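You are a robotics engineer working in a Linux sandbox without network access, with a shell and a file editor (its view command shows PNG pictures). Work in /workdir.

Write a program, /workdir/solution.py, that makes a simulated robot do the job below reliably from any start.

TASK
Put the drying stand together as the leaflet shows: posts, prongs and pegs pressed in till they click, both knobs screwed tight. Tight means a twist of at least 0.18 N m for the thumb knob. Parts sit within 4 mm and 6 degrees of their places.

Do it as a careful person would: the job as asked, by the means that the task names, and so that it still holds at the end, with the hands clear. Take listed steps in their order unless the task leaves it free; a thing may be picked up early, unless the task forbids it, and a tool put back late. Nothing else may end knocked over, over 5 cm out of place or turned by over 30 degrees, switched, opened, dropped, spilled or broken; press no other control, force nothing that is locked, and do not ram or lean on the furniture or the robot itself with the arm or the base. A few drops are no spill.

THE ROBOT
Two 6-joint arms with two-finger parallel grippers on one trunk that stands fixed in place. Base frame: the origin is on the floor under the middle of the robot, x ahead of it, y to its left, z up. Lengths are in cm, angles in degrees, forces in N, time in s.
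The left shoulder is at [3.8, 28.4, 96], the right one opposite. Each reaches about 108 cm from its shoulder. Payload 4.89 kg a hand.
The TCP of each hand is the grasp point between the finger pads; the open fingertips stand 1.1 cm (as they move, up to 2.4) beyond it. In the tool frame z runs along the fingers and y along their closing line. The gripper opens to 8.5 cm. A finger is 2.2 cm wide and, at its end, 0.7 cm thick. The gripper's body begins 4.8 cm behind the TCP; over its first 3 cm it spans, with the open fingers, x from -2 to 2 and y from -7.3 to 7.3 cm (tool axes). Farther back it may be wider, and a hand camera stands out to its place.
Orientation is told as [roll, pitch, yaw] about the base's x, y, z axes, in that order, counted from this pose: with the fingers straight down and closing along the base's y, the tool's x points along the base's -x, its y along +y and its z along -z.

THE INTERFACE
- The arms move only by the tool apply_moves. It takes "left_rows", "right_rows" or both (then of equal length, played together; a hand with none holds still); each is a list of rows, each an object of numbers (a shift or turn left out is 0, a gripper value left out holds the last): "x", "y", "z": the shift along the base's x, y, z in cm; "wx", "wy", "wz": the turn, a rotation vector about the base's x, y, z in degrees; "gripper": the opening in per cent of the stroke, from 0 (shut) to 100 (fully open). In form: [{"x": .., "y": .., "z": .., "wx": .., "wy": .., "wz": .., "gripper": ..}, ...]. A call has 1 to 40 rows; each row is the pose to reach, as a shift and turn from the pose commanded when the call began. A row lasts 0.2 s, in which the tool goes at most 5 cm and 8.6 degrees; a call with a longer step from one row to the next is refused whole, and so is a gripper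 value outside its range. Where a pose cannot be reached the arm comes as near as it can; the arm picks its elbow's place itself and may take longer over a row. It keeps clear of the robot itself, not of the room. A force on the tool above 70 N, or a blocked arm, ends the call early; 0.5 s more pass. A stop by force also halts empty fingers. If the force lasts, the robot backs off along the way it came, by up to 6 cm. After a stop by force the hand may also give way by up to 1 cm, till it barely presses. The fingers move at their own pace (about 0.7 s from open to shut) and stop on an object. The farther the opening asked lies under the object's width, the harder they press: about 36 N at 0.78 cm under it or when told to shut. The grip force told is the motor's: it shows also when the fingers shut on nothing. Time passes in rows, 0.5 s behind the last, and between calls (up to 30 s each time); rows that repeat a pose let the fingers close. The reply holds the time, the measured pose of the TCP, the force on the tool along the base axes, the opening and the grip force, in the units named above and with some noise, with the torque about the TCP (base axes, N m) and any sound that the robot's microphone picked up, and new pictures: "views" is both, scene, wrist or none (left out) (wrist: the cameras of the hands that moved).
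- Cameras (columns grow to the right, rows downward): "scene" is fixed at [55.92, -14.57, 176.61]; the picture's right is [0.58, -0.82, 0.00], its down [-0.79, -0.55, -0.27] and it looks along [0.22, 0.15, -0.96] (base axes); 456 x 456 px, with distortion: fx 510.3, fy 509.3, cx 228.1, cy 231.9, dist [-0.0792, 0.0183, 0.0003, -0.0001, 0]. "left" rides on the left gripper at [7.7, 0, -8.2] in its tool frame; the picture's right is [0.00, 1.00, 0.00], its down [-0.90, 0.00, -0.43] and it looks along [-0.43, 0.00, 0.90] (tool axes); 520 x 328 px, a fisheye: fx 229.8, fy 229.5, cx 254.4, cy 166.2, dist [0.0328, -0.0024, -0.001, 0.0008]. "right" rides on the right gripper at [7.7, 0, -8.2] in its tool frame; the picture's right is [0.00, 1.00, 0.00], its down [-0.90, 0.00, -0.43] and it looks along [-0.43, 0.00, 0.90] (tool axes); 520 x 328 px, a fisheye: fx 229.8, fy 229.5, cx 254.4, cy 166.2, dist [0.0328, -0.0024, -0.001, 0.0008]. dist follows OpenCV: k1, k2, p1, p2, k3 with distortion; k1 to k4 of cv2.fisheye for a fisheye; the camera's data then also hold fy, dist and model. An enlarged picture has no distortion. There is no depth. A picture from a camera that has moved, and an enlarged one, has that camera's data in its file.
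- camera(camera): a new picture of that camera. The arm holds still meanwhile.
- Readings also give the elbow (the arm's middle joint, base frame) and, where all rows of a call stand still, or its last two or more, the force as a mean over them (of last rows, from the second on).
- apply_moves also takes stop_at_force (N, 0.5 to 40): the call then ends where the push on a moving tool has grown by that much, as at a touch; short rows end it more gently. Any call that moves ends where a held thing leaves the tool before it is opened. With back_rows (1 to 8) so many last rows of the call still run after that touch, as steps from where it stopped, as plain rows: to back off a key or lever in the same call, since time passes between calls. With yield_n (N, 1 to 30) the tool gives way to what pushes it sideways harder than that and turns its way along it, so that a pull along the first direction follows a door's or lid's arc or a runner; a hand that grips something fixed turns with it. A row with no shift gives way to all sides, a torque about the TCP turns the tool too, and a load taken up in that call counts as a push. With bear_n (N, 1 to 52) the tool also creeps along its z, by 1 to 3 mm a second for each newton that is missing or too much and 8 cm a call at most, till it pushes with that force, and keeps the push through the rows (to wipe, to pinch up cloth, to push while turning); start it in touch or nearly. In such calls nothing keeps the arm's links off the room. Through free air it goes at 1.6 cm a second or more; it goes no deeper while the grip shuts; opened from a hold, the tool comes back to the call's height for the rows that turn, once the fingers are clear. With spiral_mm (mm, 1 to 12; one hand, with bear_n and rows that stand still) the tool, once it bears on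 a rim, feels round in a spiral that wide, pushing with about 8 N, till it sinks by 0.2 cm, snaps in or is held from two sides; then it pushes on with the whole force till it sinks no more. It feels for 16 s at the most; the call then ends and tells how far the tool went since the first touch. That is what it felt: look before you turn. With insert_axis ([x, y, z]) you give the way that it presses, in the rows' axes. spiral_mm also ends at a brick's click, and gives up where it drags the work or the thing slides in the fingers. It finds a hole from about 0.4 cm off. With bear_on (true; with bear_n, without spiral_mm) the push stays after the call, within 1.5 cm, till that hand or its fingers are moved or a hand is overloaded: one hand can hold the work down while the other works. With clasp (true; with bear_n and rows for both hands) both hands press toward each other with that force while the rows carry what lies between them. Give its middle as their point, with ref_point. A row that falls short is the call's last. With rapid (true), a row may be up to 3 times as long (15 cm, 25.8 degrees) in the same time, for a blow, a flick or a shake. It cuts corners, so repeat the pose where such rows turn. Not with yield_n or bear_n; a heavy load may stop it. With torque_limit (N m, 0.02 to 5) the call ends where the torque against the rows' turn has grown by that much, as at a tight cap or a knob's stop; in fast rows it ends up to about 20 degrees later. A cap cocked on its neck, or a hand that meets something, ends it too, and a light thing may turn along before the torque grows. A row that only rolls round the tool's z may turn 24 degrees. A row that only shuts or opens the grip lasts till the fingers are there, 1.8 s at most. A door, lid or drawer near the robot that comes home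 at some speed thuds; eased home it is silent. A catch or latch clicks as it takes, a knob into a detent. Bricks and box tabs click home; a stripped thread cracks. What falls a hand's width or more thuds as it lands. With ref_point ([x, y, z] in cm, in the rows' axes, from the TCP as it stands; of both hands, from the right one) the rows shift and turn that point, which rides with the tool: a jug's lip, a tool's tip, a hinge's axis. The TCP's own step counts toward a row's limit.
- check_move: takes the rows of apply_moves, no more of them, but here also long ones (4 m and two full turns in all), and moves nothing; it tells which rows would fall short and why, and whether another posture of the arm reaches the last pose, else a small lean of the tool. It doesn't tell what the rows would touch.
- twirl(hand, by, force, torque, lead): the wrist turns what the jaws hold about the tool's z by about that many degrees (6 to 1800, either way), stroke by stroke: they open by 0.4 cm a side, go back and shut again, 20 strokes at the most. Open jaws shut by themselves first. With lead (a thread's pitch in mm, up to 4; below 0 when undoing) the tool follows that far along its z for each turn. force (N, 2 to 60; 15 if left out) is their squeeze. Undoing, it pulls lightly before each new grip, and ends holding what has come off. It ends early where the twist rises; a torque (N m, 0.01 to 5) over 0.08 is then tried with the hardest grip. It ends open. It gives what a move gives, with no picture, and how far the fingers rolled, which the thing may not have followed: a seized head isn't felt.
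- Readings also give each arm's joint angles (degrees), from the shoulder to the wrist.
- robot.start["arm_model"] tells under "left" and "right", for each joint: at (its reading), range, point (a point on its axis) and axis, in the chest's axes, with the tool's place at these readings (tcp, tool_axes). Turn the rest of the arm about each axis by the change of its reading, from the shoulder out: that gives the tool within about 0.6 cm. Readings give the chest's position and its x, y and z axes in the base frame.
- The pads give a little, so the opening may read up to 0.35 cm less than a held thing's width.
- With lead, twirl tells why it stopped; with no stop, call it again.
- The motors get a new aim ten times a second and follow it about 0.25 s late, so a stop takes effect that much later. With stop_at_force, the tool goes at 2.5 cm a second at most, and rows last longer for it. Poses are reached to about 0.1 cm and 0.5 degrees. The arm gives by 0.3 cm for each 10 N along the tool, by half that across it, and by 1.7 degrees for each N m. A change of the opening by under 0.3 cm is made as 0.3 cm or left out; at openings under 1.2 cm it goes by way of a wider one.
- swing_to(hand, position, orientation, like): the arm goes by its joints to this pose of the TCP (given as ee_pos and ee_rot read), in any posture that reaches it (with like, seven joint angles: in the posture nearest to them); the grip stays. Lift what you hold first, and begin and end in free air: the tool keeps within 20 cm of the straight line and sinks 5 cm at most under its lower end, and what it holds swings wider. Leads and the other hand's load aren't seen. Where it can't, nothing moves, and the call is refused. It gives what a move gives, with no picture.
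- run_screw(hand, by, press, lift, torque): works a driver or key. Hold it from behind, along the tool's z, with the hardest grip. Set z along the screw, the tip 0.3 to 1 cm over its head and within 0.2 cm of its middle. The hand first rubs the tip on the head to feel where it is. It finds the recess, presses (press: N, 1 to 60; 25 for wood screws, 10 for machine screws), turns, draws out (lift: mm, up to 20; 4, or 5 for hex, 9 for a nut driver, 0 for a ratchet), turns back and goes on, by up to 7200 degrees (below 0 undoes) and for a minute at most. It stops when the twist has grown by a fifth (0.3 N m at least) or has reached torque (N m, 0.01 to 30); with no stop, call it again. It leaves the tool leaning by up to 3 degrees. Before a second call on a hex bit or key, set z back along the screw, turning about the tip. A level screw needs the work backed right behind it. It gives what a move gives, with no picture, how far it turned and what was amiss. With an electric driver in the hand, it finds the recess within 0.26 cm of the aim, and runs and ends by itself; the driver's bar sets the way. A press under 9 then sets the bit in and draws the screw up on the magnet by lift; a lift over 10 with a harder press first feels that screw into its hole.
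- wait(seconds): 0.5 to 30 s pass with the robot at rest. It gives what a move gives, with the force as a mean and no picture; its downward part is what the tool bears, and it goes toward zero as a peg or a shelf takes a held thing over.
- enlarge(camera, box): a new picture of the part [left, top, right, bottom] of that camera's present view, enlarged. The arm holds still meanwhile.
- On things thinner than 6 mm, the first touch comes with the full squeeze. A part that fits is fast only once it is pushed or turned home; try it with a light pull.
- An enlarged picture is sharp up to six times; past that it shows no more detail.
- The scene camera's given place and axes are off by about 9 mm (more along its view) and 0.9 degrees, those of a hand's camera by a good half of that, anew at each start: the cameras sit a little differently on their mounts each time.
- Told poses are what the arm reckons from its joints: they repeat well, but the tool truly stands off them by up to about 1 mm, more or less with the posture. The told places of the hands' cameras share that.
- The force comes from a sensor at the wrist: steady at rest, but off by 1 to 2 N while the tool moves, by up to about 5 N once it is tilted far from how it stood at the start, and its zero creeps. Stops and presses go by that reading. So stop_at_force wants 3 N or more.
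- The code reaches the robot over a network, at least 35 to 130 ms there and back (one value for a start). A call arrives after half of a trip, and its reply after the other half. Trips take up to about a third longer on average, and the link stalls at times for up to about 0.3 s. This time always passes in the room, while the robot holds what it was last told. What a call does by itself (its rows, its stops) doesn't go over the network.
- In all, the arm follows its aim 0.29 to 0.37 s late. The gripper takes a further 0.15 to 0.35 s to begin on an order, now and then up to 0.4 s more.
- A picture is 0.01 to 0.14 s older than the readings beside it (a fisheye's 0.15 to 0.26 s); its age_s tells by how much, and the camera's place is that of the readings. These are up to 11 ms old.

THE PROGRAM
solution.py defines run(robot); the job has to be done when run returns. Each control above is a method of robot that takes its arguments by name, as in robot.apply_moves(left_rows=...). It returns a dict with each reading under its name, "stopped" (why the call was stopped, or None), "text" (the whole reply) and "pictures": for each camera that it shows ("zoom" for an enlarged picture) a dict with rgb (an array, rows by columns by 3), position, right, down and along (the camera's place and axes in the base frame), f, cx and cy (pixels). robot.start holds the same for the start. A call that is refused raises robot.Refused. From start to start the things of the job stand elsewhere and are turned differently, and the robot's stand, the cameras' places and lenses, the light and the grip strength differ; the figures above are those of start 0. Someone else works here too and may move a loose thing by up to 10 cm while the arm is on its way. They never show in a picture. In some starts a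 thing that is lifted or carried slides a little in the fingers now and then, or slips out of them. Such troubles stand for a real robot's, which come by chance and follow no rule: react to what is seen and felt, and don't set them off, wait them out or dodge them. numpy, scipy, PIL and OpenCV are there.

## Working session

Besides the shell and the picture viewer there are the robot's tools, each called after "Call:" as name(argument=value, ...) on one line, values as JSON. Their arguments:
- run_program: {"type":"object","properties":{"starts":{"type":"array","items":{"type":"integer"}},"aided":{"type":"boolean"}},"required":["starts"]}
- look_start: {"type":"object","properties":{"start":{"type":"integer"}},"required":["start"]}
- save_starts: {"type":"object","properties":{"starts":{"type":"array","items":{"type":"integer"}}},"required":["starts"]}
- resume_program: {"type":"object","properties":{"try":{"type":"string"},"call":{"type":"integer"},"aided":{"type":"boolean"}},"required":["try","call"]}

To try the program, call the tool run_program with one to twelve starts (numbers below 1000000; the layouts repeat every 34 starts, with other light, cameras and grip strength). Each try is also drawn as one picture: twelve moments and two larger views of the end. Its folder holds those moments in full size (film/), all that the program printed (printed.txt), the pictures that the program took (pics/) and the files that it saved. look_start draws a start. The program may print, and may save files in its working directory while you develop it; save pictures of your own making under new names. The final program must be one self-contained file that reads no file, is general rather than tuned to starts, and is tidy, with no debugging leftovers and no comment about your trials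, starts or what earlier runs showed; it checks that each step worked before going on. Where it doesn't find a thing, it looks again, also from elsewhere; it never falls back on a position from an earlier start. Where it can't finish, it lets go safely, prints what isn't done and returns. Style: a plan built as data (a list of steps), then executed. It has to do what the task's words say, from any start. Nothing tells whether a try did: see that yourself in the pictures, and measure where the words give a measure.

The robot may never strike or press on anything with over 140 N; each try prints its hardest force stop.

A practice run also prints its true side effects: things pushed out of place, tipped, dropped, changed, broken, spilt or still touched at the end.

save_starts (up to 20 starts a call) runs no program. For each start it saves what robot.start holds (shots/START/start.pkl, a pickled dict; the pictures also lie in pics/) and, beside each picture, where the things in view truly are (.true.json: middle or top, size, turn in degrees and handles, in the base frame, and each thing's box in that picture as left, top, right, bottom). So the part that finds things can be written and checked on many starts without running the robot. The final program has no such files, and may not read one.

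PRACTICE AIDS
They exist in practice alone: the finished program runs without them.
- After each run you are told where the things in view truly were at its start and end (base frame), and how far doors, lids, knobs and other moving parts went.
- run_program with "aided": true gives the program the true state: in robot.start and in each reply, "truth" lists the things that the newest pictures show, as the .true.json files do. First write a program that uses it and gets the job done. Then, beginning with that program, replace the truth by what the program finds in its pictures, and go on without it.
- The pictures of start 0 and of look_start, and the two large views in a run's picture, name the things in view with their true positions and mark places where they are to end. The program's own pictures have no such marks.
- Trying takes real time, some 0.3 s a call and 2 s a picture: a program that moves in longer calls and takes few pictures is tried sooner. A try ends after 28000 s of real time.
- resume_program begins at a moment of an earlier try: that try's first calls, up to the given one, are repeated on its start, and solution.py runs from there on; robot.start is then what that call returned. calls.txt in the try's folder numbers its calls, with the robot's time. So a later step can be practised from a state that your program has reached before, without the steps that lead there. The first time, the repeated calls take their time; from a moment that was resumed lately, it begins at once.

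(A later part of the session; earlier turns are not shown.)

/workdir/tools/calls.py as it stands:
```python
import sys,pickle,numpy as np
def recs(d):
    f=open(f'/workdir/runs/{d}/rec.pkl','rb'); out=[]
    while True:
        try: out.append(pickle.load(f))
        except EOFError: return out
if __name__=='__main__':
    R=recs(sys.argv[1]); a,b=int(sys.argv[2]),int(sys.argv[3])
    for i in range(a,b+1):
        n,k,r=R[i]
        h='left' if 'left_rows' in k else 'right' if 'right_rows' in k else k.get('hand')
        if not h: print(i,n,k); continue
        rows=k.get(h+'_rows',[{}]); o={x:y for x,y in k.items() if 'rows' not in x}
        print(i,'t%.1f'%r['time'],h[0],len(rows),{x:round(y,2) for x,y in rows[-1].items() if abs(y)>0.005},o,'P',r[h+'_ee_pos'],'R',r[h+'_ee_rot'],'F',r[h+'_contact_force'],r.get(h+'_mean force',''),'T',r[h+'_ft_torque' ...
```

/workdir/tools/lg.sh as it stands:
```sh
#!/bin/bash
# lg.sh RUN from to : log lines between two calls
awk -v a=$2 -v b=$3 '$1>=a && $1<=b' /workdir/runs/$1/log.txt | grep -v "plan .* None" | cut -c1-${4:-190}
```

View /workdir/pics/sheet.png

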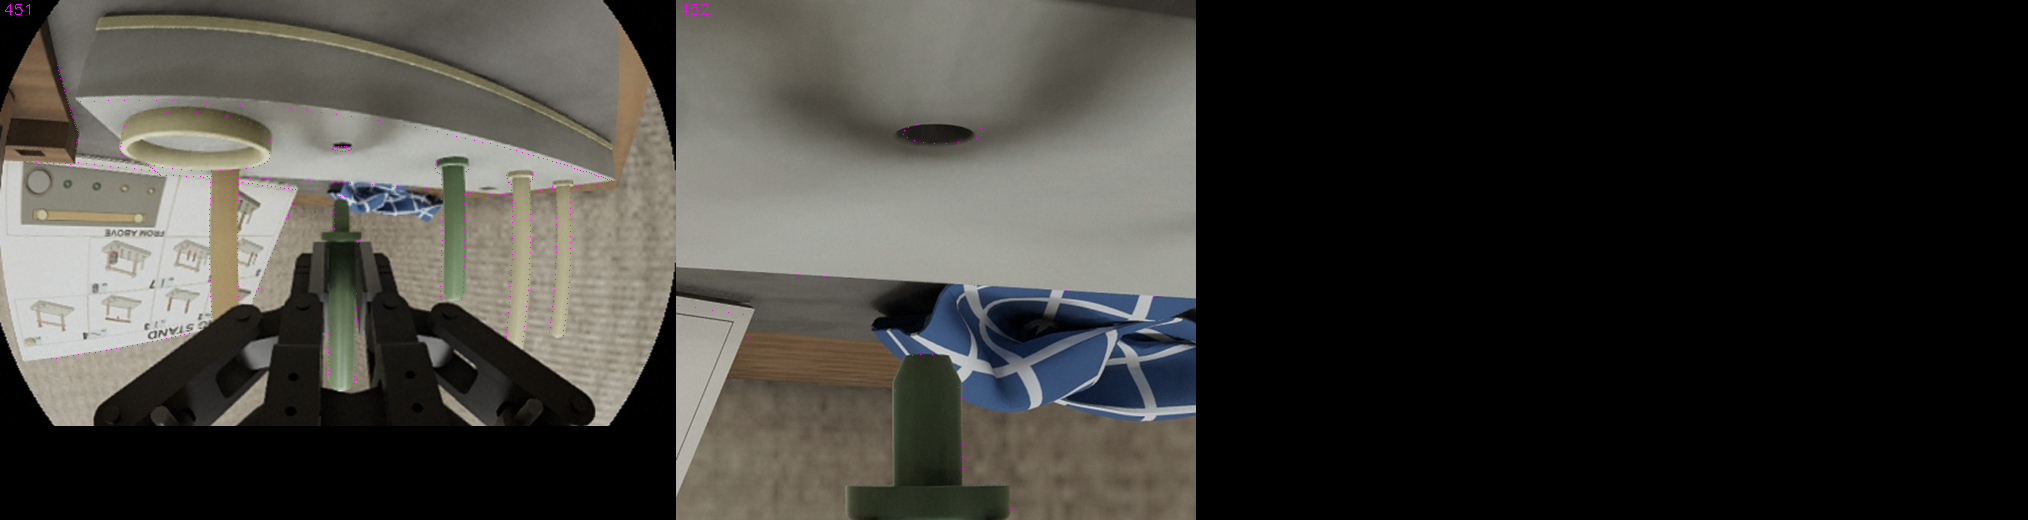

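```bash
cd /workdir; bash tools/lg.sh 023_start76 125 160 170 | grep -v "plan" | head -12; python tools/calls.py 023_start76 140 150 | cut -c1-230; grep -h -A1 "lined.*sweep [1-9]" runs/02[0-3]*/log.txt | grep down | awk '{printf "%s ", $6}'
```

```text
128 t276   sits rail(87.95,25.52,91.90 y-90.8 t0.3) 0.54 T[87.9, 25.4, 92.4] z91.8 y-91 t0 base(83.37,25.66,74.00 y-90.9 t0.0) T[83.2, 25.5, 76.1] z74.0 y-91 t0
128 t276 == knob 1
134 t289   reach left knob(83.51,-13.47,74.80 y1.3 t0.0) T[83.3, -13.5, 75.8] z74.8 y-65 t0 q [0.75 0.89] sweep 0.00
137 t293   load a [0.68 0.67] dfoot [0.00 0.01 0.01] rot [-0.00 -0.03 0.00] knob(83.48,-13.46,77.99 y1.3 t0.3) T[83.3, -13.5, 79.0] z78.0 y-66 t0 gap 2.92
140 t298   load a [0.79 0.79] dfoot [-0.08 0.01 0.01] rot [-0.05 0.28 0.01] knob(87.78,13.65,96.83 y69.2 t0.1) T[87.6, 13.4, 97.9] z96.8 y2 t0 gap 2.92
141 t300   lined q [0.87 0.87] base(83.32,25.60,74.00 y-90.9 t0.0) sweep 180 turn [-0.03 0.05 0.09]
144 t307   down 4.00 -> -0.03 lat [-0.01 0.05] F [-0.24 0.54 -1.64]
147 t313   down 4.00 -> 0.84 lat [-0.01 0.07] F [-0.04 0.44 0.96]
148 t314    more 3.04 z 96.77 F [0.01 0.74 4.09]
149 t317    stroke 40 40 z 96.80 F [0.76 0.44 4.46] tw -0.03 gap 2.89
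151 t320    more -6 z 97.10 F [0.60 0.72 0.14]
152 t321    more 6 z 96.82 F [0.69 0.43 0.88]
140 enlarge {'camera': 'left', 'box': [193, 118, 310, 235]}
141 t299.9 l 3 {} {} P [87.55, 13.06, 99.82] R [-0.1, -21.8, 69.1] F [-0.4, 0.0, -0.7] [-0.46, -0.14, -0.66] T [0.05, -0.05, -0.04] g 2.92  
142 t301.9 l 6 {'x': -0.05, 'y': -0.09, 'z': -1.4} {'stop_at_force': 8.0} P [87.51, 13.0, 98.41] R [-0.1, -21.8, 69.1] F [-0.8, 0.2, -0.1]  T [-0.03, -0.1, -0.08] g 2.92  
143 t303.4 l 4 {'x': -0.01, 'y': -0.03, 'z': -0.49} {'stop_at_force': 8.0} P [87.47, 13.01, 97.97] R [-0.1, -21.8, 69.1] F [-0.4, 0.2, -0.1]  T [-0.02, -0.04, -0.03] g 2.92  
144 t307.0 l 12 {'z': -1.13} {'stop_at_force': 4.0} P [87.49, 13.02, 96.71] R [-0.1, -21.8, 69.2] F [-0.7, 0.4, -2.3]  T [-0.04, -0.11, -0.07] g 2.89  stopped in row 12 (left hand): the force on the tool changed
145 t309.0 l 6 {'x': 0.42, 'y': 1.01, 'z': 0.9} {'stop_at_force': 8.0} P [87.93, 13.96, 97.66] R [-0.1, -21.8, 69.2] F [-0.9, 0.0, -0.6]  T [0.03, -0.11, -0.07] g 2.89  
146 t310.5 l 4 {'x': -0.02, 'y': 0.07, 'z': -0.55} {'stop_at_force': 8.0} P [87.89, 14.1, 97.16] R [-0.1, -21.8, 69.2] F [-0.3, 0.0, 0.0]  T [0.0, -0.04, -0.03] g 2.89  
147 t312.8 l 11 {'z': -0.94} {'stop_at_force': 4.0} P [87.9, 14.1, 96.77] R [-0.1, -21.8, 69.1] F [-0.5, 0.3, 0.3]  T [-0.03, -0.04, -0.04] g 2.89  stopped in row 8 (left hand): the force on the tool changed 
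148 t314.1 l 3 {'y': 0.01, 'z': -0.16} {} P [87.89, 14.09, 96.77] R [-0.2, -21.8, 69.2] F [-0.5, 0.6, 3.6] [-0.45, 0.6, 3.43] T [-0.06, -0.03, -0.05] g 2.89  
149 t316.9 l 10 {'x': 0.29, 'y': -0.24, 'z': -0.01, 'wz': -40.0} {} P [88.16, 13.84, 96.8] R [-0.2, -22.1, 29.2] F [0.3, 0.3, 3.8]  T [-0.1, 0.05, -0.03] g 2.89  
150 t318.2 l 3 {'x': -0.06, 'y': 0.02, 'z': 0.2} {} P [88.07, 13.88, 96.81] R [-0.1, -22.0, 29.2] F [0.3, 0.5, 0.0] [0.33, 0.39, 0.53] T [-0.1, 0.06, -0.05] g 2.89  
-> -> -> -> -> -> 0.64 0.57 0.51 0.51 0.65 0.81 0.70 0.57 0.68 0.63 0.62 0.64 0.67 0.60 0.66 0.61 0.82 -0.03 0.88 0.28 0.13 0.11 0.11 
```

```bash
cd /workdir; wc -l src/*.py; cat src/10_geometry.py src/20_things.py src/30_arm.py
```

```text
   169 src/10_geometry.py
   142 src/20_things.py
   141 src/30_arm.py
   339 src/40_planning.py
   350 src/50_vision.py
   177 src/60_body.py
   131 src/70_cell.py
   290 src/75_finding.py
   190 src/80_handling.py
   221 src/85_fitting.py
   108 src/90_plan.py
    41 src/dev_drop.py
    94 src/dev_rec.py
    55 src/exp_core.py
  2448 total
"""Assemble the drying stand in the order of its leaflet.

Every thing is a small solid model.  The models are found in the pictures by colour and fitted
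to their edges; they also serve as the obstacles for planning grips and paths.  Lengths are in
cm, angles in degrees, forces in N, and poses are 4 x 4 matrices in the robot's base frame.
"""
import itertools
import re
from dataclasses import dataclass, field, replace
from functools import cached_property
from typing import Callable

import cv2
import numpy as np
from scipy import ndimage
from scipy.optimize import least_squares
from scipy.spatial.transform import Rotation

# ---------------------------------------------------------------------------- geometry

UP = np.array([0.0, 0.0, 1.0])
TOOL_DOWN = np.diag([-1.0, 1.0, -1.0, 1.0])


def pose(shift=(0, 0, 0), turn=(0, 0, 0)):
    """The pose with this shift and this rotation vector."""
    result = np.eye(4)
    result[:3, :3] = cv2.Rodrigues(np.radians(np.asarray(turn, float)))[0]
    result[:3, 3] = shift
    return result


def yawed(angle):
    return pose(turn=(0, 0, angle))


def inverse(frame):
    return np.linalg.inv(frame)


def place(frame, points):
    """Points given in a frame (or in each of many frames), told in the base frame."""
    points = np.asarray(points, float)
    if frame.ndim == 2:
        return points @ frame[:3, :3].T + frame[:3, 3]
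    return points @ frame[:, :3, :3].transpose(0, 2, 1) + frame[:, None, :3, 3]


def shifted(frame, shift):
    result = np.array(frame)
    result[..., :3, 3] += shift
    return result


def turned(frame, turn, about):
    """A frame after a turn about a point."""
    return pose(about, turn) @ pose(-np.asarray(about)) @ frame


def turn_between(start, end):
    """The rotation vector that takes one frame's axes to another's."""
    change = end[..., :3, :3] @ np.swapaxes(start[..., :3, :3], -1, -2)
    return Rotation.from_matrix(change).as_rotvec(degrees=True)


def length(vector):
    return np.linalg.norm(vector, axis=-1)


def unit(vector):
    return vector / np.maximum(length(vector), 1e-9)[..., None]


def lean(frame):
    """The angle of a frame's z axis from the vertical."""
    return np.degrees(np.arccos(np.clip(frame[2, 2], -1, 1)))


def heading(frame):
    """How far a frame is turned about the vertical; one that lies counts as rolled about its x."""
    if 45 < lean(frame) < 135:
        return np.degrees(np.arctan2(frame[0, 2], -frame[1, 2]))
    return np.degrees(np.arctan2(frame[1, 0], frame[0, 0]))


def circle(x, y, z, radius, count=32):
    angle = np.arange(count) * 2 * np.pi / count
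    return np.c_[x + radius * np.cos(angle), y + radius * np.sin(angle), np.full(count, z)]


def rectangle(x, y, z, half_x, half_y):
    return np.array([(x + a * half_x, y + b * half_y, z)
                     for a, b in ((1, 1), (-1, 1), (-1, -1), (1, -1))])


def grid(x_range, y_range, step):
    """Level shifts that fill two ranges."""
    x, y = np.meshgrid(np.arange(x_range[0], x_range[1] + 1e-6, step),
                       np.arange(y_range[0], y_range[1] + 1e-6, step))
    return np.c_[x.ravel(), y.ravel(), np.zeros(x.size)]


@dataclass(eq=False)
class Solid:
    """A convex piece: its corners for the cameras, and a box or cylinder for collisions."""
    corners: np.ndarray
    frame: np.ndarray
    half: np.ndarray
    is_round: bool
    colour: str = None

    def at(self, frame):
        return Solid(place(frame, self.corners), frame @ self.frame, self.half, self.is_round,
                     self.colour)

    def distance(self, points):
        beyond = np.abs((points - self.frame[:3, 3]) @ self.frame[:3, :3])
        if self.is_round:
            beyond = np.c_[np.hypot(beyond[:, 0], beyond[:, 1]), beyond[:, 2]] - self.half[1:]
        else:
            beyond -= self.half
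        return length(np.maximum(beyond, 0)) + np.minimum(beyond.max(axis=1), 0)

    def entry(self, eye, rays):
        """How far each ray from the eye runs before it meets this solid; infinite if it misses."""
        eye, rays = (eye - self.frame[:3, 3]) @ self.frame[:3, :3], rays @ self.frame[:3, :3] + 1e-9
        ends = np.sort([(-self.half - eye) / rays, (self.half - eye) / rays], axis=0)
        enter, leave = ends[0].max(axis=1), ends[1].min(axis=1)
        if self.is_round:
            square = (rays[:, :2] ** 2).sum(axis=1)
            closest = -(rays[:, :2] @ eye[:2]) / square
            chord = closest ** 2 - (eye[:2] @ eye[:2] - self.half[0] ** 2) / square
            chord = np.sign(chord) * np.sqrt(np.abs(chord))
            enter, leave = np.maximum(enter, closest - chord), np.minimum(leave, closest + chord)
        return np.where((enter < leave) & (leave > 0), enter, np.inf)


def box(x, y, z, colour=None):
    """The box that spans these three ranges."""
    spans = np.array([x, y, z], float)
    return Solid(np.array(list(itertools.product(*spans))), pose(spans.mean(axis=1)),
                 np.abs(spans[:, 1] - spans[:, 0]) / 2, False, colour)


def lathe(profile, colour=None, x=0.0, y=0.0):
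    """The round solid with this convex profile of (height, radius) pairs."""
    heights, radii = np.array(profile, float).T
    corners = np.vstack([circle(x, y, z, radius) for z, radius in profile])
    half = np.array([radii.max(), radii.max(), np.ptp(heights) / 2])
    return Solid(corners, pose((x, y, heights.min() + half[2])), half, True, colour)


def clearance(points, radii, solids, enough=3.0):
    """For each row of spheres, its least distance to the solids, up to what is enough."""
    flat = points.reshape(-1, 3)
    radii = np.broadcast_to(radii, points.shape[:-1]).ravel()
    least = np.full(len(flat), enough)
    reach = radii + enough
    x, y, z = flat.T.copy()
    for solid in solids:
        middle = solid.frame[:3, 3]
        extent = np.abs(solid.frame[:3, :3]) @ solid.half
        near = np.flatnonzero(z - reach < middle[2] + extent[2])
        near = near[np.abs(x[near] - middle[0]) - reach[near] < extent[0]]
        near = near[np.abs(y[near] - middle[1]) - reach[near] < extent[1]]
        if len(near):
            least[near] = np.minimum(least[near], solid.distance(flat[near]) - radii[near])
    return least.reshape(points.shape[:-1]).min(axis=-1)


# ---------------------------------------------------------------------------- the things

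TABLE, TABLE_EDGE = 74.0, 61.0
BASE_TOP, SOCKET_DEPTH, PIN_LENGTH, POST_HEIGHT, RAIL_HEIGHT = 3.5, 2.7, 1.5, 17.0, 1.2
BOARD_TOP, RIDGE_TOP, BLOCK_TOP = 0.8, 1.8, 2.6
SOCKETS = [(12.0, 4.6), (-12.0, 4.6)]
PRONG_HOLES = [(-13.8, -3.0), (-7.0, -3.0)]
PEG_HOLES = [(-0.2, -3.0), (6.6, -3.0)]
RING, RING_HEIGHT = (13.2, -3.0), 0.8


@dataclass(eq=False)
class Shape:
    """A kind of thing.  Its frame has the origin at the middle of its foot and z up.

    width is what the fingers span, and lying how far it leans when it rests on its side.
    """
    name: str
    solids: list
    width: float = 0.0
    symmetry: int = 1
    lying: float = 90.0
    holes: list = field(default_factory=list)
    rims: list = field(default_factory=list)
    spheres: np.ndarray = None

    @cached_property
    def height(self):
        return max(solid.corners[:, 2].max() for solid in self.solids)

    @cached_property
    def core(self):
        """Points that lie well inside the thing."""
        if self.spheres is not None:
            return self.spheres[:, :3]
        body = self.solids[0]
        return place(body.frame, grid((-0.8, 0.8), (-0.8, 0.8), 0.2) * body.half)

    @cached_property
    def girth(self):
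        """About how long the thing's outline is."""
        return 2 * np.ptp(np.vstack([solid.corners for solid in self.solids]), axis=0).sum()


def column(low, high, radius):
    """Spheres that cover an upright rod."""
    heights = np.linspace(low + 0.6 * radius, high - 0.6 * radius,
                          int((high - low) / radius / 1.2) + 1)
    return np.array([(0, 0, z, 1.1 * radius) for z in heights])


def slab(half_x, half_y, height, colour):
    """A box that is recognised by its top face."""
    return [box((-half_x, half_x), (-half_y, half_y), (0, height - 0.02)),
            box((-half_x, half_x), (-half_y, half_y), (height - 0.02, height), colour)]


def rod(name, height, pin, colour):
    solids = [lathe([(2.0, 0.65), (height - 0.3, 0.65), (height, 0.48)], colour),
              lathe([(PIN_LENGTH, 0.9), (1.56, 0.95), (1.9, 0.95), (2.0, 0.85)], colour),
              lathe([(0, 0.53 * pin), (0.45, pin), (PIN_LENGTH, pin)], colour)]
    spheres = np.vstack([column(0, PIN_LENGTH, pin), [(0, 0, 1.7, 1.0)], column(2, height, 0.65)])
    slope = np.degrees(0.3 / (height - 2.2))
    return Shape(name, solids, width=1.3, symmetry=0, lying=90 + slope, spheres=spheres)


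POST = Shape("post", [box((-0.9, 0.9), (-0.9, 0.9), (0, POST_HEIGHT), "wood"),
                      lathe([(POST_HEIGHT, 0.4), (19, 0.4)])],
             width=1.8, symmetry=4,
             spheres=np.vstack([column(0.3, POST_HEIGHT, 1.1), column(POST_HEIGHT, 19, 0.45)]))
STUD = Shape("stud", [lathe([(POST_HEIGHT, 0.4), (19, 0.4)], "steel")])
PRONG = rod("prong", 15.0, 0.5, "cream")
PEG = rod("peg", 9.5, 0.4, "green")
RODS = (POST, PRONG, PEG)
RAIL = Shape("rail", slab(14, 1.1, RAIL_HEIGHT, "wood"),
             width=2.2, symmetry=2, holes=[circle(x, 0, RAIL_HEIGHT, 0.56) for x in (-12, 12)],
             spheres=np.array([(x, y, 0.6, 0.8) for x in np.linspace(-13.4, 13.4, 25)
                               for y in (-0.5, 0.5)]))
RAIL_ON_EDGE = Shape("rail", slab(14, 0.6, 2.2, "wood"), width=1.2, symmetry=2,
                     spheres=np.array([(x, 0, z, 0.8) for x in np.linspace(-13.4, 13.4, 25)
                                       for z in (0.6, 1.6)]))
KNOB = Shape("knob", [lathe([(0, 1.41), (1.6, 1.46), (2.0, 1.26)], "cream")], width=3.0, symmetry=0,
             holes=[circle(0, 0, 0, 0.45)],
             spheres=np.c_[circle(0, 0, 1.0, 0.55, 6), np.full(6, 1.15)])
HOLDER = Shape("holder", [lathe([(0, 2.7), (8.8, 2.7)], "steel")], width=5.4, symmetry=0,
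               rims=[circle(0, 0, 8.8, 2.58)],
               spheres=np.vstack([np.c_[circle(0, 0, z, 1.7, 10), np.full(10, 1.15)]
                                  for z in np.linspace(0.9, 7.9, 6)]))
BASE = Shape("base", slab(17, 7, BASE_TOP, "white")
             + [lathe([(BASE_TOP, 3.2), (BASE_TOP + RING_HEIGHT, 3.2)], "cream", *RING)],
             holes=[rectangle(*at, BASE_TOP, 0.94, 0.94) for at in SOCKETS]
             + [circle(*at, BASE_TOP, 0.54) for at in PRONG_HOLES]
             + [circle(*at, BASE_TOP, 0.44) for at in PEG_HOLES])
BOARD = Shape("board", [box((-15.4, 15.4), (-8.5, 8.25), (0, BOARD_TOP), "board"),
                        box((-15.4, 15.4), (3.0, 8.25), (BOARD_TOP, BLOCK_TOP), "board")]
              + [box((x - 0.5, x + 0.5), (-8.0, -4.6), (BOARD_TOP, RIDGE_TOP)) for x in (-8, 8)])
BOARD_SLOTS = [(shape, pose((x, 5.2, z))) for shape, x, z in (
    (POST, -12.5, 0.8), (POST, -7.5, 0.8), (PRONG, -2.5, 1.1), (PRONG, 2.5, 1.1),
    (PEG, 7.5, 1.1), (PEG, 12.5, 1.1))]
STOCKED_BOARD = Shape("board", BOARD.solids + [solid.at(slot) for shape, slot in BOARD_SLOTS
                                              for solid in shape.solids])
LEAFLET = Shape("leaflet", [box((-21, 21), (0, 0.1), (0, 29.7), "white").at(
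    pose((0, 0, 0.6), (-30, 0, 0))), box((-21, 21), (15, 22), (0, 26))])
ROOM = [box((TABLE_EDGE, 140), (-110, 110), (0, TABLE)), box((122, 140), (-110, 110), (0, 200)),
        box((20, 140), (82, 110), (0, 200)), box((20, 140), (-110, -82), (0, 200)),
        box((-25, 22), (-50, 50), (0, 90))]


@dataclass(eq=False)
class Thing:
    """A thing on the table; while it is held it has a grip, once it is in place a seat on the base."""
    shape: Shape
    pose: np.ndarray
    grip: np.ndarray = None
    seat: np.ndarray = None

    @property
    def is_loose(self):
        return self.seat is None and self.grip is None

    @property
    def solids(self):
        return [solid.at(self.pose) for solid in self.shape.solids]

    @property
    def middle(self):
        return place(self.pose, (0, 0, self.shape.height / 2))

    @property
    def hinge(self):
        """The point, in its own frame, that the thing would turn about."""
        if self.grip is None:
            return self.shape.height / 2 * UP
        return place(self.grip, (0, 0, 0.5))


def resting(shape, level, yaw, roll=0):
    """The pose in which a thing, rolled about its x axis, lies on a level, its middle over the origin."""
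    frame = yawed(yaw) @ pose(turn=(roll, 0, 0)) @ pose(-shape.height / 2 * UP)
    lowest = min(place(frame, solid.corners)[:, 2].min() for solid in shape.solids)
    return shifted(frame, (level - lowest) * UP)

# ---------------------------------------------------------------------------- the robot's shape

HANDS = ("left", "right")
SHOULDER = np.array([6.0, 42.0, 96.0])
UPPER_ARM, FOREARM, WRIST_OFFSET, WRIST_LINK, TOOL_LENGTH = 42.5, 39.2, 13.4, 10.0, 24.21
JOINT_LOW = np.array([-60.0, -45.0, 13.0, -30.0, 25.0, -171.0])
JOINT_HIGH = np.array([80.0, 100.0, 150.0, 230.0, 155.0, 171.0])
STROKE = 8.5
PAD_LENGTH, PAD_HALF_WIDTH = 3.75, 1.1
CAMERA = np.array([7.7, 0.0, -8.2])
MIRROR = np.diag([1.0, -1.0, 1.0, 1.0])


def outward_to(hand, point):
    """The level direction from a hand's shoulder to a point."""
    return unit((point - SHOULDER * (1, 1 if hand == "left" else -1, 1)) * (1, 1, 0))


def arm_plane(swing):
    """The outward and the sideways direction of the left arm's plane."""
    cos, sin, zero = np.cos(swing), np.sin(swing), np.zeros_like(swing)
    return np.stack([cos, -sin, zero], -1), np.stack([sin, cos, zero], -1)


def in_plane(angle, outward):
    return np.sin(angle)[:, None] * outward + np.cos(angle)[:, None] * UP


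def forward(hand, joints):
    """The tool poses of these joint angles, and the centres of the arm's collision spheres."""
    q = np.radians(np.atleast_2d(joints)).T
    outward, side = arm_plane(q[0])
    elbow = SHOULDER + UPPER_ARM * in_plane(q[1], outward)
    wrist = elbow + FOREARM * in_plane(q[1] + q[2], outward)
    pitch = q[1] + q[2] - q[3] + np.pi / 2
    link = in_plane(pitch, outward)
    knee = wrist - WRIST_OFFSET * side
    hub = knee + WRIST_LINK * link
    z = np.sin(q[4])[:, None] * in_plane(pitch + np.pi / 2, outward) - np.cos(q[4])[:, None] * side
    x = -np.cos(q[5])[:, None] * link + np.sin(q[5])[:, None] * np.cross(z, link)
    tools = np.tile(np.eye(4), (len(x), 1, 1))
    tools[:, :3] = np.stack([x, np.cross(z, x), z, hub + TOOL_LENGTH * z], -1)
    centres = np.stack([elbow + share * (wrist - elbow) for share in np.linspace(0, 1, 7)]
                       + [elbow - 7 * side, elbow - 15 * side, wrist + 3 * side, wrist - 7 * side,
                          knee, knee - 3 * link, knee + 5 * link, hub, hub - 3 * z, hub + 4 * z], 1)
    if hand == "right":
        return MIRROR @ tools @ MIRROR, centres * (1, -1, 1)
    return tools, centres


ARM_RADII = np.array([7.5, 6, 6, 6, 6, 6, 6, 7.5, 7.5, 6, 6, 6, 6, 6, 5.5, 5.5, 5.2])


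def solve(hand, tools):
    """The elbow-up joint angles for these tool poses; NaN where a pose is out of reach."""
    tools = np.asarray(tools).reshape(-1, 4, 4)
    if hand == "right":
        tools = MIRROR @ tools @ MIRROR
    x, z = tools[:, :3, 0], tools[:, :3, 2]
    hub = tools[:, :3, 3] - TOOL_LENGTH * z - SHOULDER
    with np.errstate(invalid="ignore"):
        swing = -np.arctan2(hub[:, 1], hub[:, 0]) - np.arcsin(WRIST_OFFSET / length(hub[:, :2]))
        outward, side = arm_plane(swing)
        pitch = np.arctan2(-z[:, 2], (z * outward).sum(1))
        link = in_plane(pitch, outward)
        wrist = hub - WRIST_LINK * link
        out, high = (wrist * outward).sum(1), wrist[:, 2]
        bend = np.arccos((out ** 2 + high ** 2 - UPPER_ARM ** 2 - FOREARM ** 2)
                         / (2 * UPPER_ARM * FOREARM))
        lift = np.arctan2(out, high) - np.arctan2(FOREARM * np.sin(bend),
                                                  UPPER_ARM + FOREARM * np.cos(bend))
        roll = np.arctan2((x * np.cross(z, link)).sum(1), -(x * link).sum(1))
        return np.degrees(np.stack([swing, lift, bend, lift + bend + np.pi / 2 - pitch,
                                    np.arccos(-(z * side).sum(1)), roll], 1))


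def in_range(joints):
    pitch = joints[..., 1] + joints[..., 2] - joints[..., 3] + 90
    return (((joints >= JOINT_LOW) & (joints <= JOINT_HIGH)).all(axis=-1)
            & (pitch > 10) & (pitch < 145))


def knuckle(gap):
    """Where a finger's linkage ends, as (y, z) in the tool frame."""
    y = 0.77 + gap / 2
    return y, np.sqrt(5.75 ** 2 - (y - 1.32) ** 2) - 7.75


def fingertip(gap):
    return knuckle(gap)[1] + 4.45


def hand_spheres(gap):
    """Rows of (x, y, z, radius) that cover the hand at this opening."""
    y, z = knuckle(gap)
    tip = fingertip(gap)
    finger = [(x, gap / 2 + 0.35, tip - back, 0.45)
              for x in (-0.75, 0, 0.75) for back in (0.35, 1.1, 1.9, 2.7, 3.4)]
    finger += [(x, y + out, z + ahead, 0.95) for x in (-0.7, 0.7)
               for out, ahead in ((0.2, 0), (0.9, -0.3), (1.8, -0.65))]
    finger += [(x, y + 0.2, z + 1.0, 0.7) for x in (-0.6, 0.6)]
    finger += [(x, y + share * (1.32 - y) + 0.2, z + share * (-7.75 - z), 0.9)
               for x in (-1.3, 1.3) for share in (0.05, 0.3, 0.55)]
    outer = np.array([5.6 + 0.13 * gap, -7.0 - 0.2 * (gap - 3)])
    finger += [(x, *(outer + share * (np.array([y + 1.8, z - 0.65]) - outer)), 1.1)
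               for x in (-0.5, 0.5) for share in (0, 0.25, 0.5, 0.75)]
    finger += [(x, across, -6.2, 1.5) for x in (-0.9, 0.9) for across in (0.8, 2.4)]
    finger += [(0, 4.0, -8.2, 2.0), (0, 1.8, -8.3, 3.0)]
    finger = np.array(finger)
    body = [(0, 0, -11, 4.4), (0, 0, -14, 4.6), (0, 0, -17, 4.8), (5.5, 0, -11.5, 2.2),
            (8.4, 0, -9.7, 2.9)]
    return np.vstack([finger, finger * (1, -1, 1, 1), body])


def hand_clearance(tools, spheres, solids):
    return clearance(place(tools, spheres[:, :3]), spheres[:, 3], solids)


def arm_clearance(hand, joints, spheres, solids):
    """The clearance of the arm and of the spheres that ride on its tool; -9 if out of range."""
    result = np.full(len(joints), -9.0)
    good = in_range(joints)
    if good.any():
        tools, centres = forward(hand, joints[good])
        result[good] = np.minimum(hand_clearance(tools, spheres, solids),
                                  clearance(centres, ARM_RADII, solids))
    return result


def arm_solids(hand, tool):
    """An arm that stands still, as an obstacle for the other one."""
    centres = np.vstack([forward(hand, solve(hand, tool))[1][0],
                         place(tool, [(0, 0, -12), (0, 0, -4), CAMERA])])
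    return [box(*np.c_[centre - 7.5, centre + 7.5]) for centre in centres]


def tool_pose(position, azimuth, tilt):
    """The tool leaning by tilt, its fingers pointing down and toward azimuth."""
    return pose(position, (0, 0, azimuth)) @ pose(turn=(0, -tilt, 0)) @ TOOL_DOWN
```

```bash
cd /workdir; cat src/40_planning.py
```

```text
# ---------------------------------------------------------------------------- planning

TILTS = {0: 0.5, 12: 0.1, 22: 0.0, 31: 0.1, 39: 0.4, 46: 0.8, 53: 1.5, 60: 2.5,
         -12: 0.9, -24: 1.5, -36: 2.5}
PAD_HEIGHTS = {"post": (15.2, 16.4), "prong": (13.0, 13.9), "peg": (7.5, 8.4), "holder": (7.4, 8.2)}
APPROACH, LIFT = 6.0, 3.2
SAFE = 2.0


def grips(shape):
    """Ways to hold a part, each a tool pose in the part's frame with a cost."""
    tip = fingertip(shape.width)
    for tilt, cost in TILTS.items():
        sin, cos = np.sin(np.radians(tilt)), np.cos(np.radians(tilt))
        if shape.name in PAD_HEIGHTS:
            for rank, height in enumerate(PAD_HEIGHTS[shape.name]):
                grip = tool_pose((0, 0, height), 0, tilt) @ pose((0, 0, PAD_LENGTH / 2 - tip))
                yield grip, cost + 0.5 * rank
        elif shape is KNOB and abs(tilt) < 50:
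            across = 0.4 * sin
            back = (0.85 - (PAD_HALF_WIDTH - abs(across)) * abs(sin)) / cos
            yield tool_pose((0, 0, 1.2), 0, tilt) @ pose((-across, 0, back - tip)), abs(tilt) / 25
        elif shape.name == "rail" and abs(tilt) < 40:
            for along, (depth, depth_cost) in itertools.product((5, 4, 6.5, 2.5, 0),
                                                                ((1.5, 0), (0.9, 0.4))):
                edge = (-along, 0, shape.height - depth + PAD_HALF_WIDTH * abs(sin))
                unseen = max(0, 4.5 + min(tilt, 0) / 6 - along)
                yield (tool_pose(edge, 0, tilt) @ pose((0, 0, -tip)),
                       abs(tilt) / 25 + depth_cost + 0.5 * unseen + 0.05 * along)


def shallow_grips(shape, tilts):
    """Ways to take a part that lies on its side, with the fingertips just clear of the ground."""
    depth, tip = min(shape.width / 2 - 0.22, 1.3), fingertip(shape.width)
    for (rank, share), tilt in itertools.product(enumerate((0.78, 0.62, 0.46, 0.3)), tilts):
        across = np.sign(tilt) * (depth - PAD_HALF_WIDTH * abs(np.cos(np.radians(tilt))))
        yield (tool_pose((across, 0, share * shape.height), 0, tilt) @ pose((0, 0, -tip)),
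               abs(abs(tilt) - np.median(np.abs(tilts))) / 20 + 0.5 * rank ** 2 / 3)


def onward_grips(part):
    """Ways to take a part as it lies, with which it can be held upright."""
    if lean(part.pose) < 55:
        return list(grips(part.shape))
    return list(shallow_grips(part.shape, (46, 54, 62, 70)))


def relay_grips(part):
    """Ways to take a part as it lies, only to put it down again."""
    shape, slant = part.shape, lean(part.pose)
    middle = shape.height / 2 * UP
    if slant > 135:
        return [(turned(grip, (180, 0, 0), middle), cost) for grip, cost in grips(shape)]
    ways = list(grips(shape)) if slant < 55 else []
    if shape in (RAIL, KNOB) and slant > 4:
        ways += [(turned(grip, (roll, 0, 0), middle), cost + abs(roll) / 15)
                 for grip, cost in ways for roll in (13, -13, 26, -26) if cost < 1.6]
    if shape.name != "rail" and slant > 20:
        ways += shallow_grips(shape, [side * tilt for side in (1, -1) for tilt in range(46, 135, 11)])
    return ways


def equivalents(shape, frame, step=10):
    """All poses in which a part looks the same as in this one."""
    count = shape.symmetry or 360 // step
    return np.array([frame @ yawed(360 * i / count) for i in range(count)])


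def opening(shape):
    """How far the fingers open to take a part or to leave it."""
    return shape.width + 1.3


def load_spheres(shape, grip):
    """The spheres of a part that is held with this grip, in the tool frame."""
    return np.c_[place(inverse(grip), shape.core), shape.spheres[:, 3]]


def strain(joints):
    """A cost for postures near the arm's limits."""
    return (np.maximum(0, 32 - joints[..., 2]) / 10 + np.maximum(0, np.abs(joints[..., 5]) - 120) / 60
            + np.abs(joints[..., 4] - 90) / 60 + np.abs(joints[..., 5]) / 500)


def crowding(room):
    """A cost for a small clearance; infinite for none."""
    return np.where(room > 0.08, 3 * np.maximum(0, 1 - room / 1.2) ** 2, np.inf)


@dataclass
class Visit:
    """The tool's pose where it takes or leaves a part, and the shift that frees the open hand.

    For a knob, sweep is how far the hand can turn it from there in one stroke.
    """
    tool: np.ndarray
    away: np.ndarray
    cost: float
    sweep: float = 0.0


def room_to_work(hand, shape, joints, solids):
    """The arm's clearance with the fingers on a part, and with them opened from it."""
    spheres = np.vstack([hand_spheres(shape.width), hand_spheres(opening(shape))])
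    return arm_clearance(hand, joints, spheres, solids)


def best_visit(hand, shape, grip, frames, rise, solids):
    """The best of these poses of a part for a grip; the part has to go up and down by rise."""
    tools = frames @ grip
    low, high = solve(hand, tools), solve(hand, shifted(tools, rise * UP))
    keep = in_range(low) & in_range(high) & (np.abs(low - high).max(axis=1) < 60)
    if not keep.any():
        return None
    frames, tools, low, high = frames[keep], tools[keep], low[keep], high[keep]
    spread = hand_spheres(opening(shape))
    loaded = np.vstack([hand_spheres(shape.width), load_spheres(shape, grip)])
    room = np.minimum(room_to_work(hand, shape, low + (high - low) / rise, solids),
                      arm_clearance(hand, high, loaded, solids))
    cost = (crowding(room) + crowding(room_to_work(hand, shape, low, solids)) / 4
            + np.maximum(strain(low), strain(high)))
    best = None
    for i in np.argsort(cost)[:4]:
        if np.isinf(cost[i]) or (best and best.cost <= cost[i]):
            break
        own = [solid.at(frames[i]) for solid in shape.solids]
        for rank, way in enumerate((-tools[i, :3, 2], frames[i, :3, 2], UP)):
            line = np.array([shifted(tools[i], way * far) for far in np.linspace(0.9, APPROACH, 8)])
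            joints = solve(hand, line)
            others = arm_clearance(hand, joints, spread, solids)
            if np.abs(joints - low[i]).max() < 60 and hand_clearance(line, spread, own).min() > 0:
                total = (cost[i] - crowding(room[i]) + crowding(min(room[i], others.min()))
                         + crowding(others[-1] - 0.3) / 2 + 0.2 * rank)
                if total < (best.cost if best else np.inf):
                    best = Visit(tools[i], way * APPROACH, float(total))
    return best


def best_sweep(hand, grip, frame, rise, solids):
    """The visit from which a hand can turn a knob in this pose farthest clockwise."""
    frames = equivalents(KNOB, frame)[::-1]
    joints, landing = solve(hand, frames @ grip), solve(hand, shifted(frames @ grip, UP))
    free = in_range(landing) & (np.maximum(strain(joints), strain(landing)) < 2.2)
    free &= np.minimum(room_to_work(hand, KNOB, joints, solids) + 0.6,
                       room_to_work(hand, KNOB, landing, solids)) > 0.7
    onward = free & np.roll(free, -1) & (np.abs(joints - np.roll(joints, -1, axis=0)).max(axis=1) < 22)
    sweeps = np.array([10 * np.cumprod(np.roll(onward, -i)[:27]).sum() for i in range(len(frames))])
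    for i in np.argsort(-sweeps, kind="stable")[:8]:
        visit = sweeps[i] >= 60 and best_visit(hand, KNOB, grip, frames[i][None], rise, solids)
        if visit:
            return Visit(visit.tool, visit.away, visit.cost / 2 + 300 / sweeps[i], sweeps[i])
    return None


@dataclass
class Goal:
    """A pose for a part, to which it comes straight down by rise."""
    frame: np.ndarray
    rise: float
    is_screwed: bool = False

    def visit(self, hand, shape, grip, solids):
        if self.is_screwed:
            return best_sweep(hand, grip, self.frame, self.rise, solids)
        return best_visit(hand, shape, grip, equivalents(shape, self.frame), self.rise, solids)


@dataclass
class Transfer:
    """A way to take a part to a goal."""
    part: Thing
    goal: Goal
    hand: str
    grip: np.ndarray
    pick: Visit
    leave: Visit
    cost: float


def plan_transfer(part, goal, solids, choices=None):
    """The easiest way for either hand to take a part to a goal, by one of these grips; or None."""
    shape, best = part.shape, None
    choices = sorted(choices or onward_grips(part), key=lambda choice: choice[1])
    for (grip, cost), hand in itertools.product(choices, HANDS):
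        if best and best.cost <= cost + 0.5:
            break
        pick = Goal(part.pose, LIFT).visit(hand, shape, grip, solids)
        if not pick or (best and best.cost <= cost + pick.cost):
            continue
        leave = goal.visit(hand, shape, grip, solids)
        if leave and not (best and best.cost <= cost + pick.cost + leave.cost):
            best = Transfer(part, goal, hand, grip, pick, leave, cost + pick.cost + leave.cost)
    return best


def plan_push(point, solids):
    """The easiest way to bring the lowest edge of the shut fingers to a point, as (hand, tool); or None."""
    ways = []
    for tilt, hand in itertools.product(TILTS, HANDS):
        edge = pose((-np.clip(tilt / 15, -1, 1), 0, -fingertip(0)))
        tools = np.array([tool_pose(point, azimuth, tilt) @ edge for azimuth in range(0, 360, 15)])
        joints = solve(hand, tools)
        costs = crowding(arm_clearance(hand, joints, hand_spheres(0), solids) - 0.5) + strain(joints)
        ways += [(cost + abs(tilt) / 15, hand, tool) for cost, tool in zip(costs, tools) if cost < np.inf]
    return min(ways, key=lambda way: way[0])[1:] if ways else None


def free_spots(shape, roll, solids):
    """Poses on the table, with room all round, in which a part may rest for a while; the nearest first."""
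    spots = sorted(grid((68, 86), (-36, 48), 3), key=lambda spot: np.hypot(3 * (spot[0] - 71), spot[1]))
    frames = [resting(shape, TABLE, yaw, roll) for yaw in (range(0, 360, 30) if roll else [90])]
    for spot, frame in itertools.product(spots, frames):
        points = place(frame, shape.core) + spot
        if points[:, 0].min() > 66 and clearance(points, shape.spheres[:, 3], solids) > 2.9:
            yield shifted(frame, spot)


def plan_relay(part, goal, solids):
    """A way to put a part down on the table so that it lies better for its goal, or None.

    A rail on its edge and a knob on its side may be let go leaning, from where they tip flat.
    """
    shape = RAIL if part.shape is RAIL_ON_EDGE else part.shape
    choices = [(grip, cost) for grip, cost in relay_grips(part)
               if any(Goal(part.pose, LIFT).visit(hand, part.shape, grip, solids) for hand in HANDS)]
    rolls = [] if shape in RODS else [0]
    if shape is not RAIL and lean(part.pose) > 20:
        rolls.append(shape.lying)
    things = [solid for solid in solids if solid not in ROOM]
    for roll in rolls if choices else []:
        tips = (42, -42) if part.shape is RAIL_ON_EDGE else (0, 24) if shape is KNOB else (0,)
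        for spot in itertools.islice(free_spots(shape, roll, things), 150 if roll else 20):
            rest = Thing(shape, spot)
            ground = rest.middle * (1, 1, 0)
            onward = Goal(pose(ground + TABLE * UP), LIFT) if roll and shape is KNOB else goal
            for tip in tips if plan_transfer(rest, onward, solids) else []:
                frame = shifted(resting(part.shape, TABLE + 0.3, heading(spot), roll + tip), ground)
                turns = (0, 90, 180, 270) if tip and shape is KNOB and not roll else (0,)
                for turn in turns:
                    transfer = plan_transfer(part, Goal(turned(frame, turn * UP, ground), LIFT), solids, choices)
                    if transfer:
                        return transfer
    return None


class Router:
    """Finds a path in joint space on which the arm, the hand and its load keep clear."""

    SPREAD = np.array([9.0, 12.0, 18.0, 20.0, 18.0, 35.0])
    WEIGHT = np.array([1.5, 1.5, 1.0, 0.6, 0.6, 0.45])
    random = np.random.default_rng(0)

    def __init__(self, hand, spheres, solids, start, goal):
        self.hand, self.spheres, self.solids = hand, spheres, solids
        self.ends = solve(hand, np.array([start, goal]))
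        self.end_points = np.array([start[:3, 3], goal[:3, 3]])
        self.end_room = self.room(self.ends)[0]

    def room(self, joints):
        tools, centres = forward(self.hand, joints)
        return np.minimum(hand_clearance(tools, self.spheres, self.solids),
                          clearance(centres, ARM_RADII, self.solids)), tools[:, :3, 3]

    def is_free(self, first, second):
        """Whether a straight piece keeps SAFE, or near the ends nearly the room found there."""
        count = int(self.distance(first, second) / 0.8) + 2
        joints = np.linspace(first, second, count)
        for part in (joints[::5], joints):
            room, points = self.room(part)
            far = length(points[:, None] - self.end_points)
            wanted = np.minimum(SAFE, (self.end_room - 0.25 * np.abs(self.end_room) - 0.02
                                       + 0.1 * far).min(axis=1))
            if (room < wanted).any():
                return False
        return True

    def distance(self, first, second):
        return length((first - second) * self.WEIGHT)

    def sample(self):
        while True:
            share = self.random.choice([0, 1, self.random.random()])
            joints = self.ends[0] + share * (self.ends[1] - self.ends[0])
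            joints = joints + self.SPREAD * self.random.normal(size=6) * self.random.uniform(0.1, 1.2)
            joints[1] -= self.random.uniform(0, 10)
            if in_range(joints):
                return joints

    def escapes(self):
        """Postures straight above and behind either end, the nearest first."""
        for far, tool in itertools.product((4, 8, 13, 20, 28), forward(self.hand, self.ends)[0]):
            home = -outward_to(self.hand, tool[:3, 3])
            for way in (UP, -tool[:3, 2], UP + 0.5 * home, 0.4 * UP + home):
                joints = solve(self.hand, shifted(tool, far * unit(way)))[0]
                if in_range(joints):
                    yield joints

    def connect(self, tries=1200):
        """Grow a tree from either end until the two can be joined."""
        trees = [[[self.ends[0]]], [[self.ends[1]]]]
        for joints in itertools.chain(self.escapes(), (self.sample() for _ in range(tries))):
            if self.room(joints[None])[0][0] < min(self.end_room.min(), SAFE) - 0.1:
                continue
            branches = []
            for tree in trees:
                nearest = sorted(tree, key=lambda branch: self.distance(branch[-1], joints))[:2]
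                branch = next((b for b in nearest if self.is_free(b[-1], joints)), None)
                if branch:
                    tree.append(branch + [joints])
                    branches.append(branch)
            if len(branches) == 2:
                return branches[0] + [joints] + branches[1][::-1]
        return None

    def shorten(self, path):
        for _ in range(25):
            i = self.random.integers(1, len(path) - 1)
            before, after = path[i - 1], path[i + 1]
            if self.is_free(before, after):
                del path[i]
                if len(path) == 2:
                    break
                continue
            toward = before + self.random.random() * (after - before)
            nearer = path[i] + self.random.uniform(0.15, 0.5) * (toward - path[i])
            if self.is_free(before, nearer) and self.is_free(nearer, after):
                path[i] = nearer
        return path

    def path(self):
        """The corners of a free path from the start to the goal, or None."""
        if np.isnan(self.ends).any():
            return None
        if self.is_free(*self.ends):
            return list(self.ends)
        path = self.connect()
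        return path and self.shorten(path)
```

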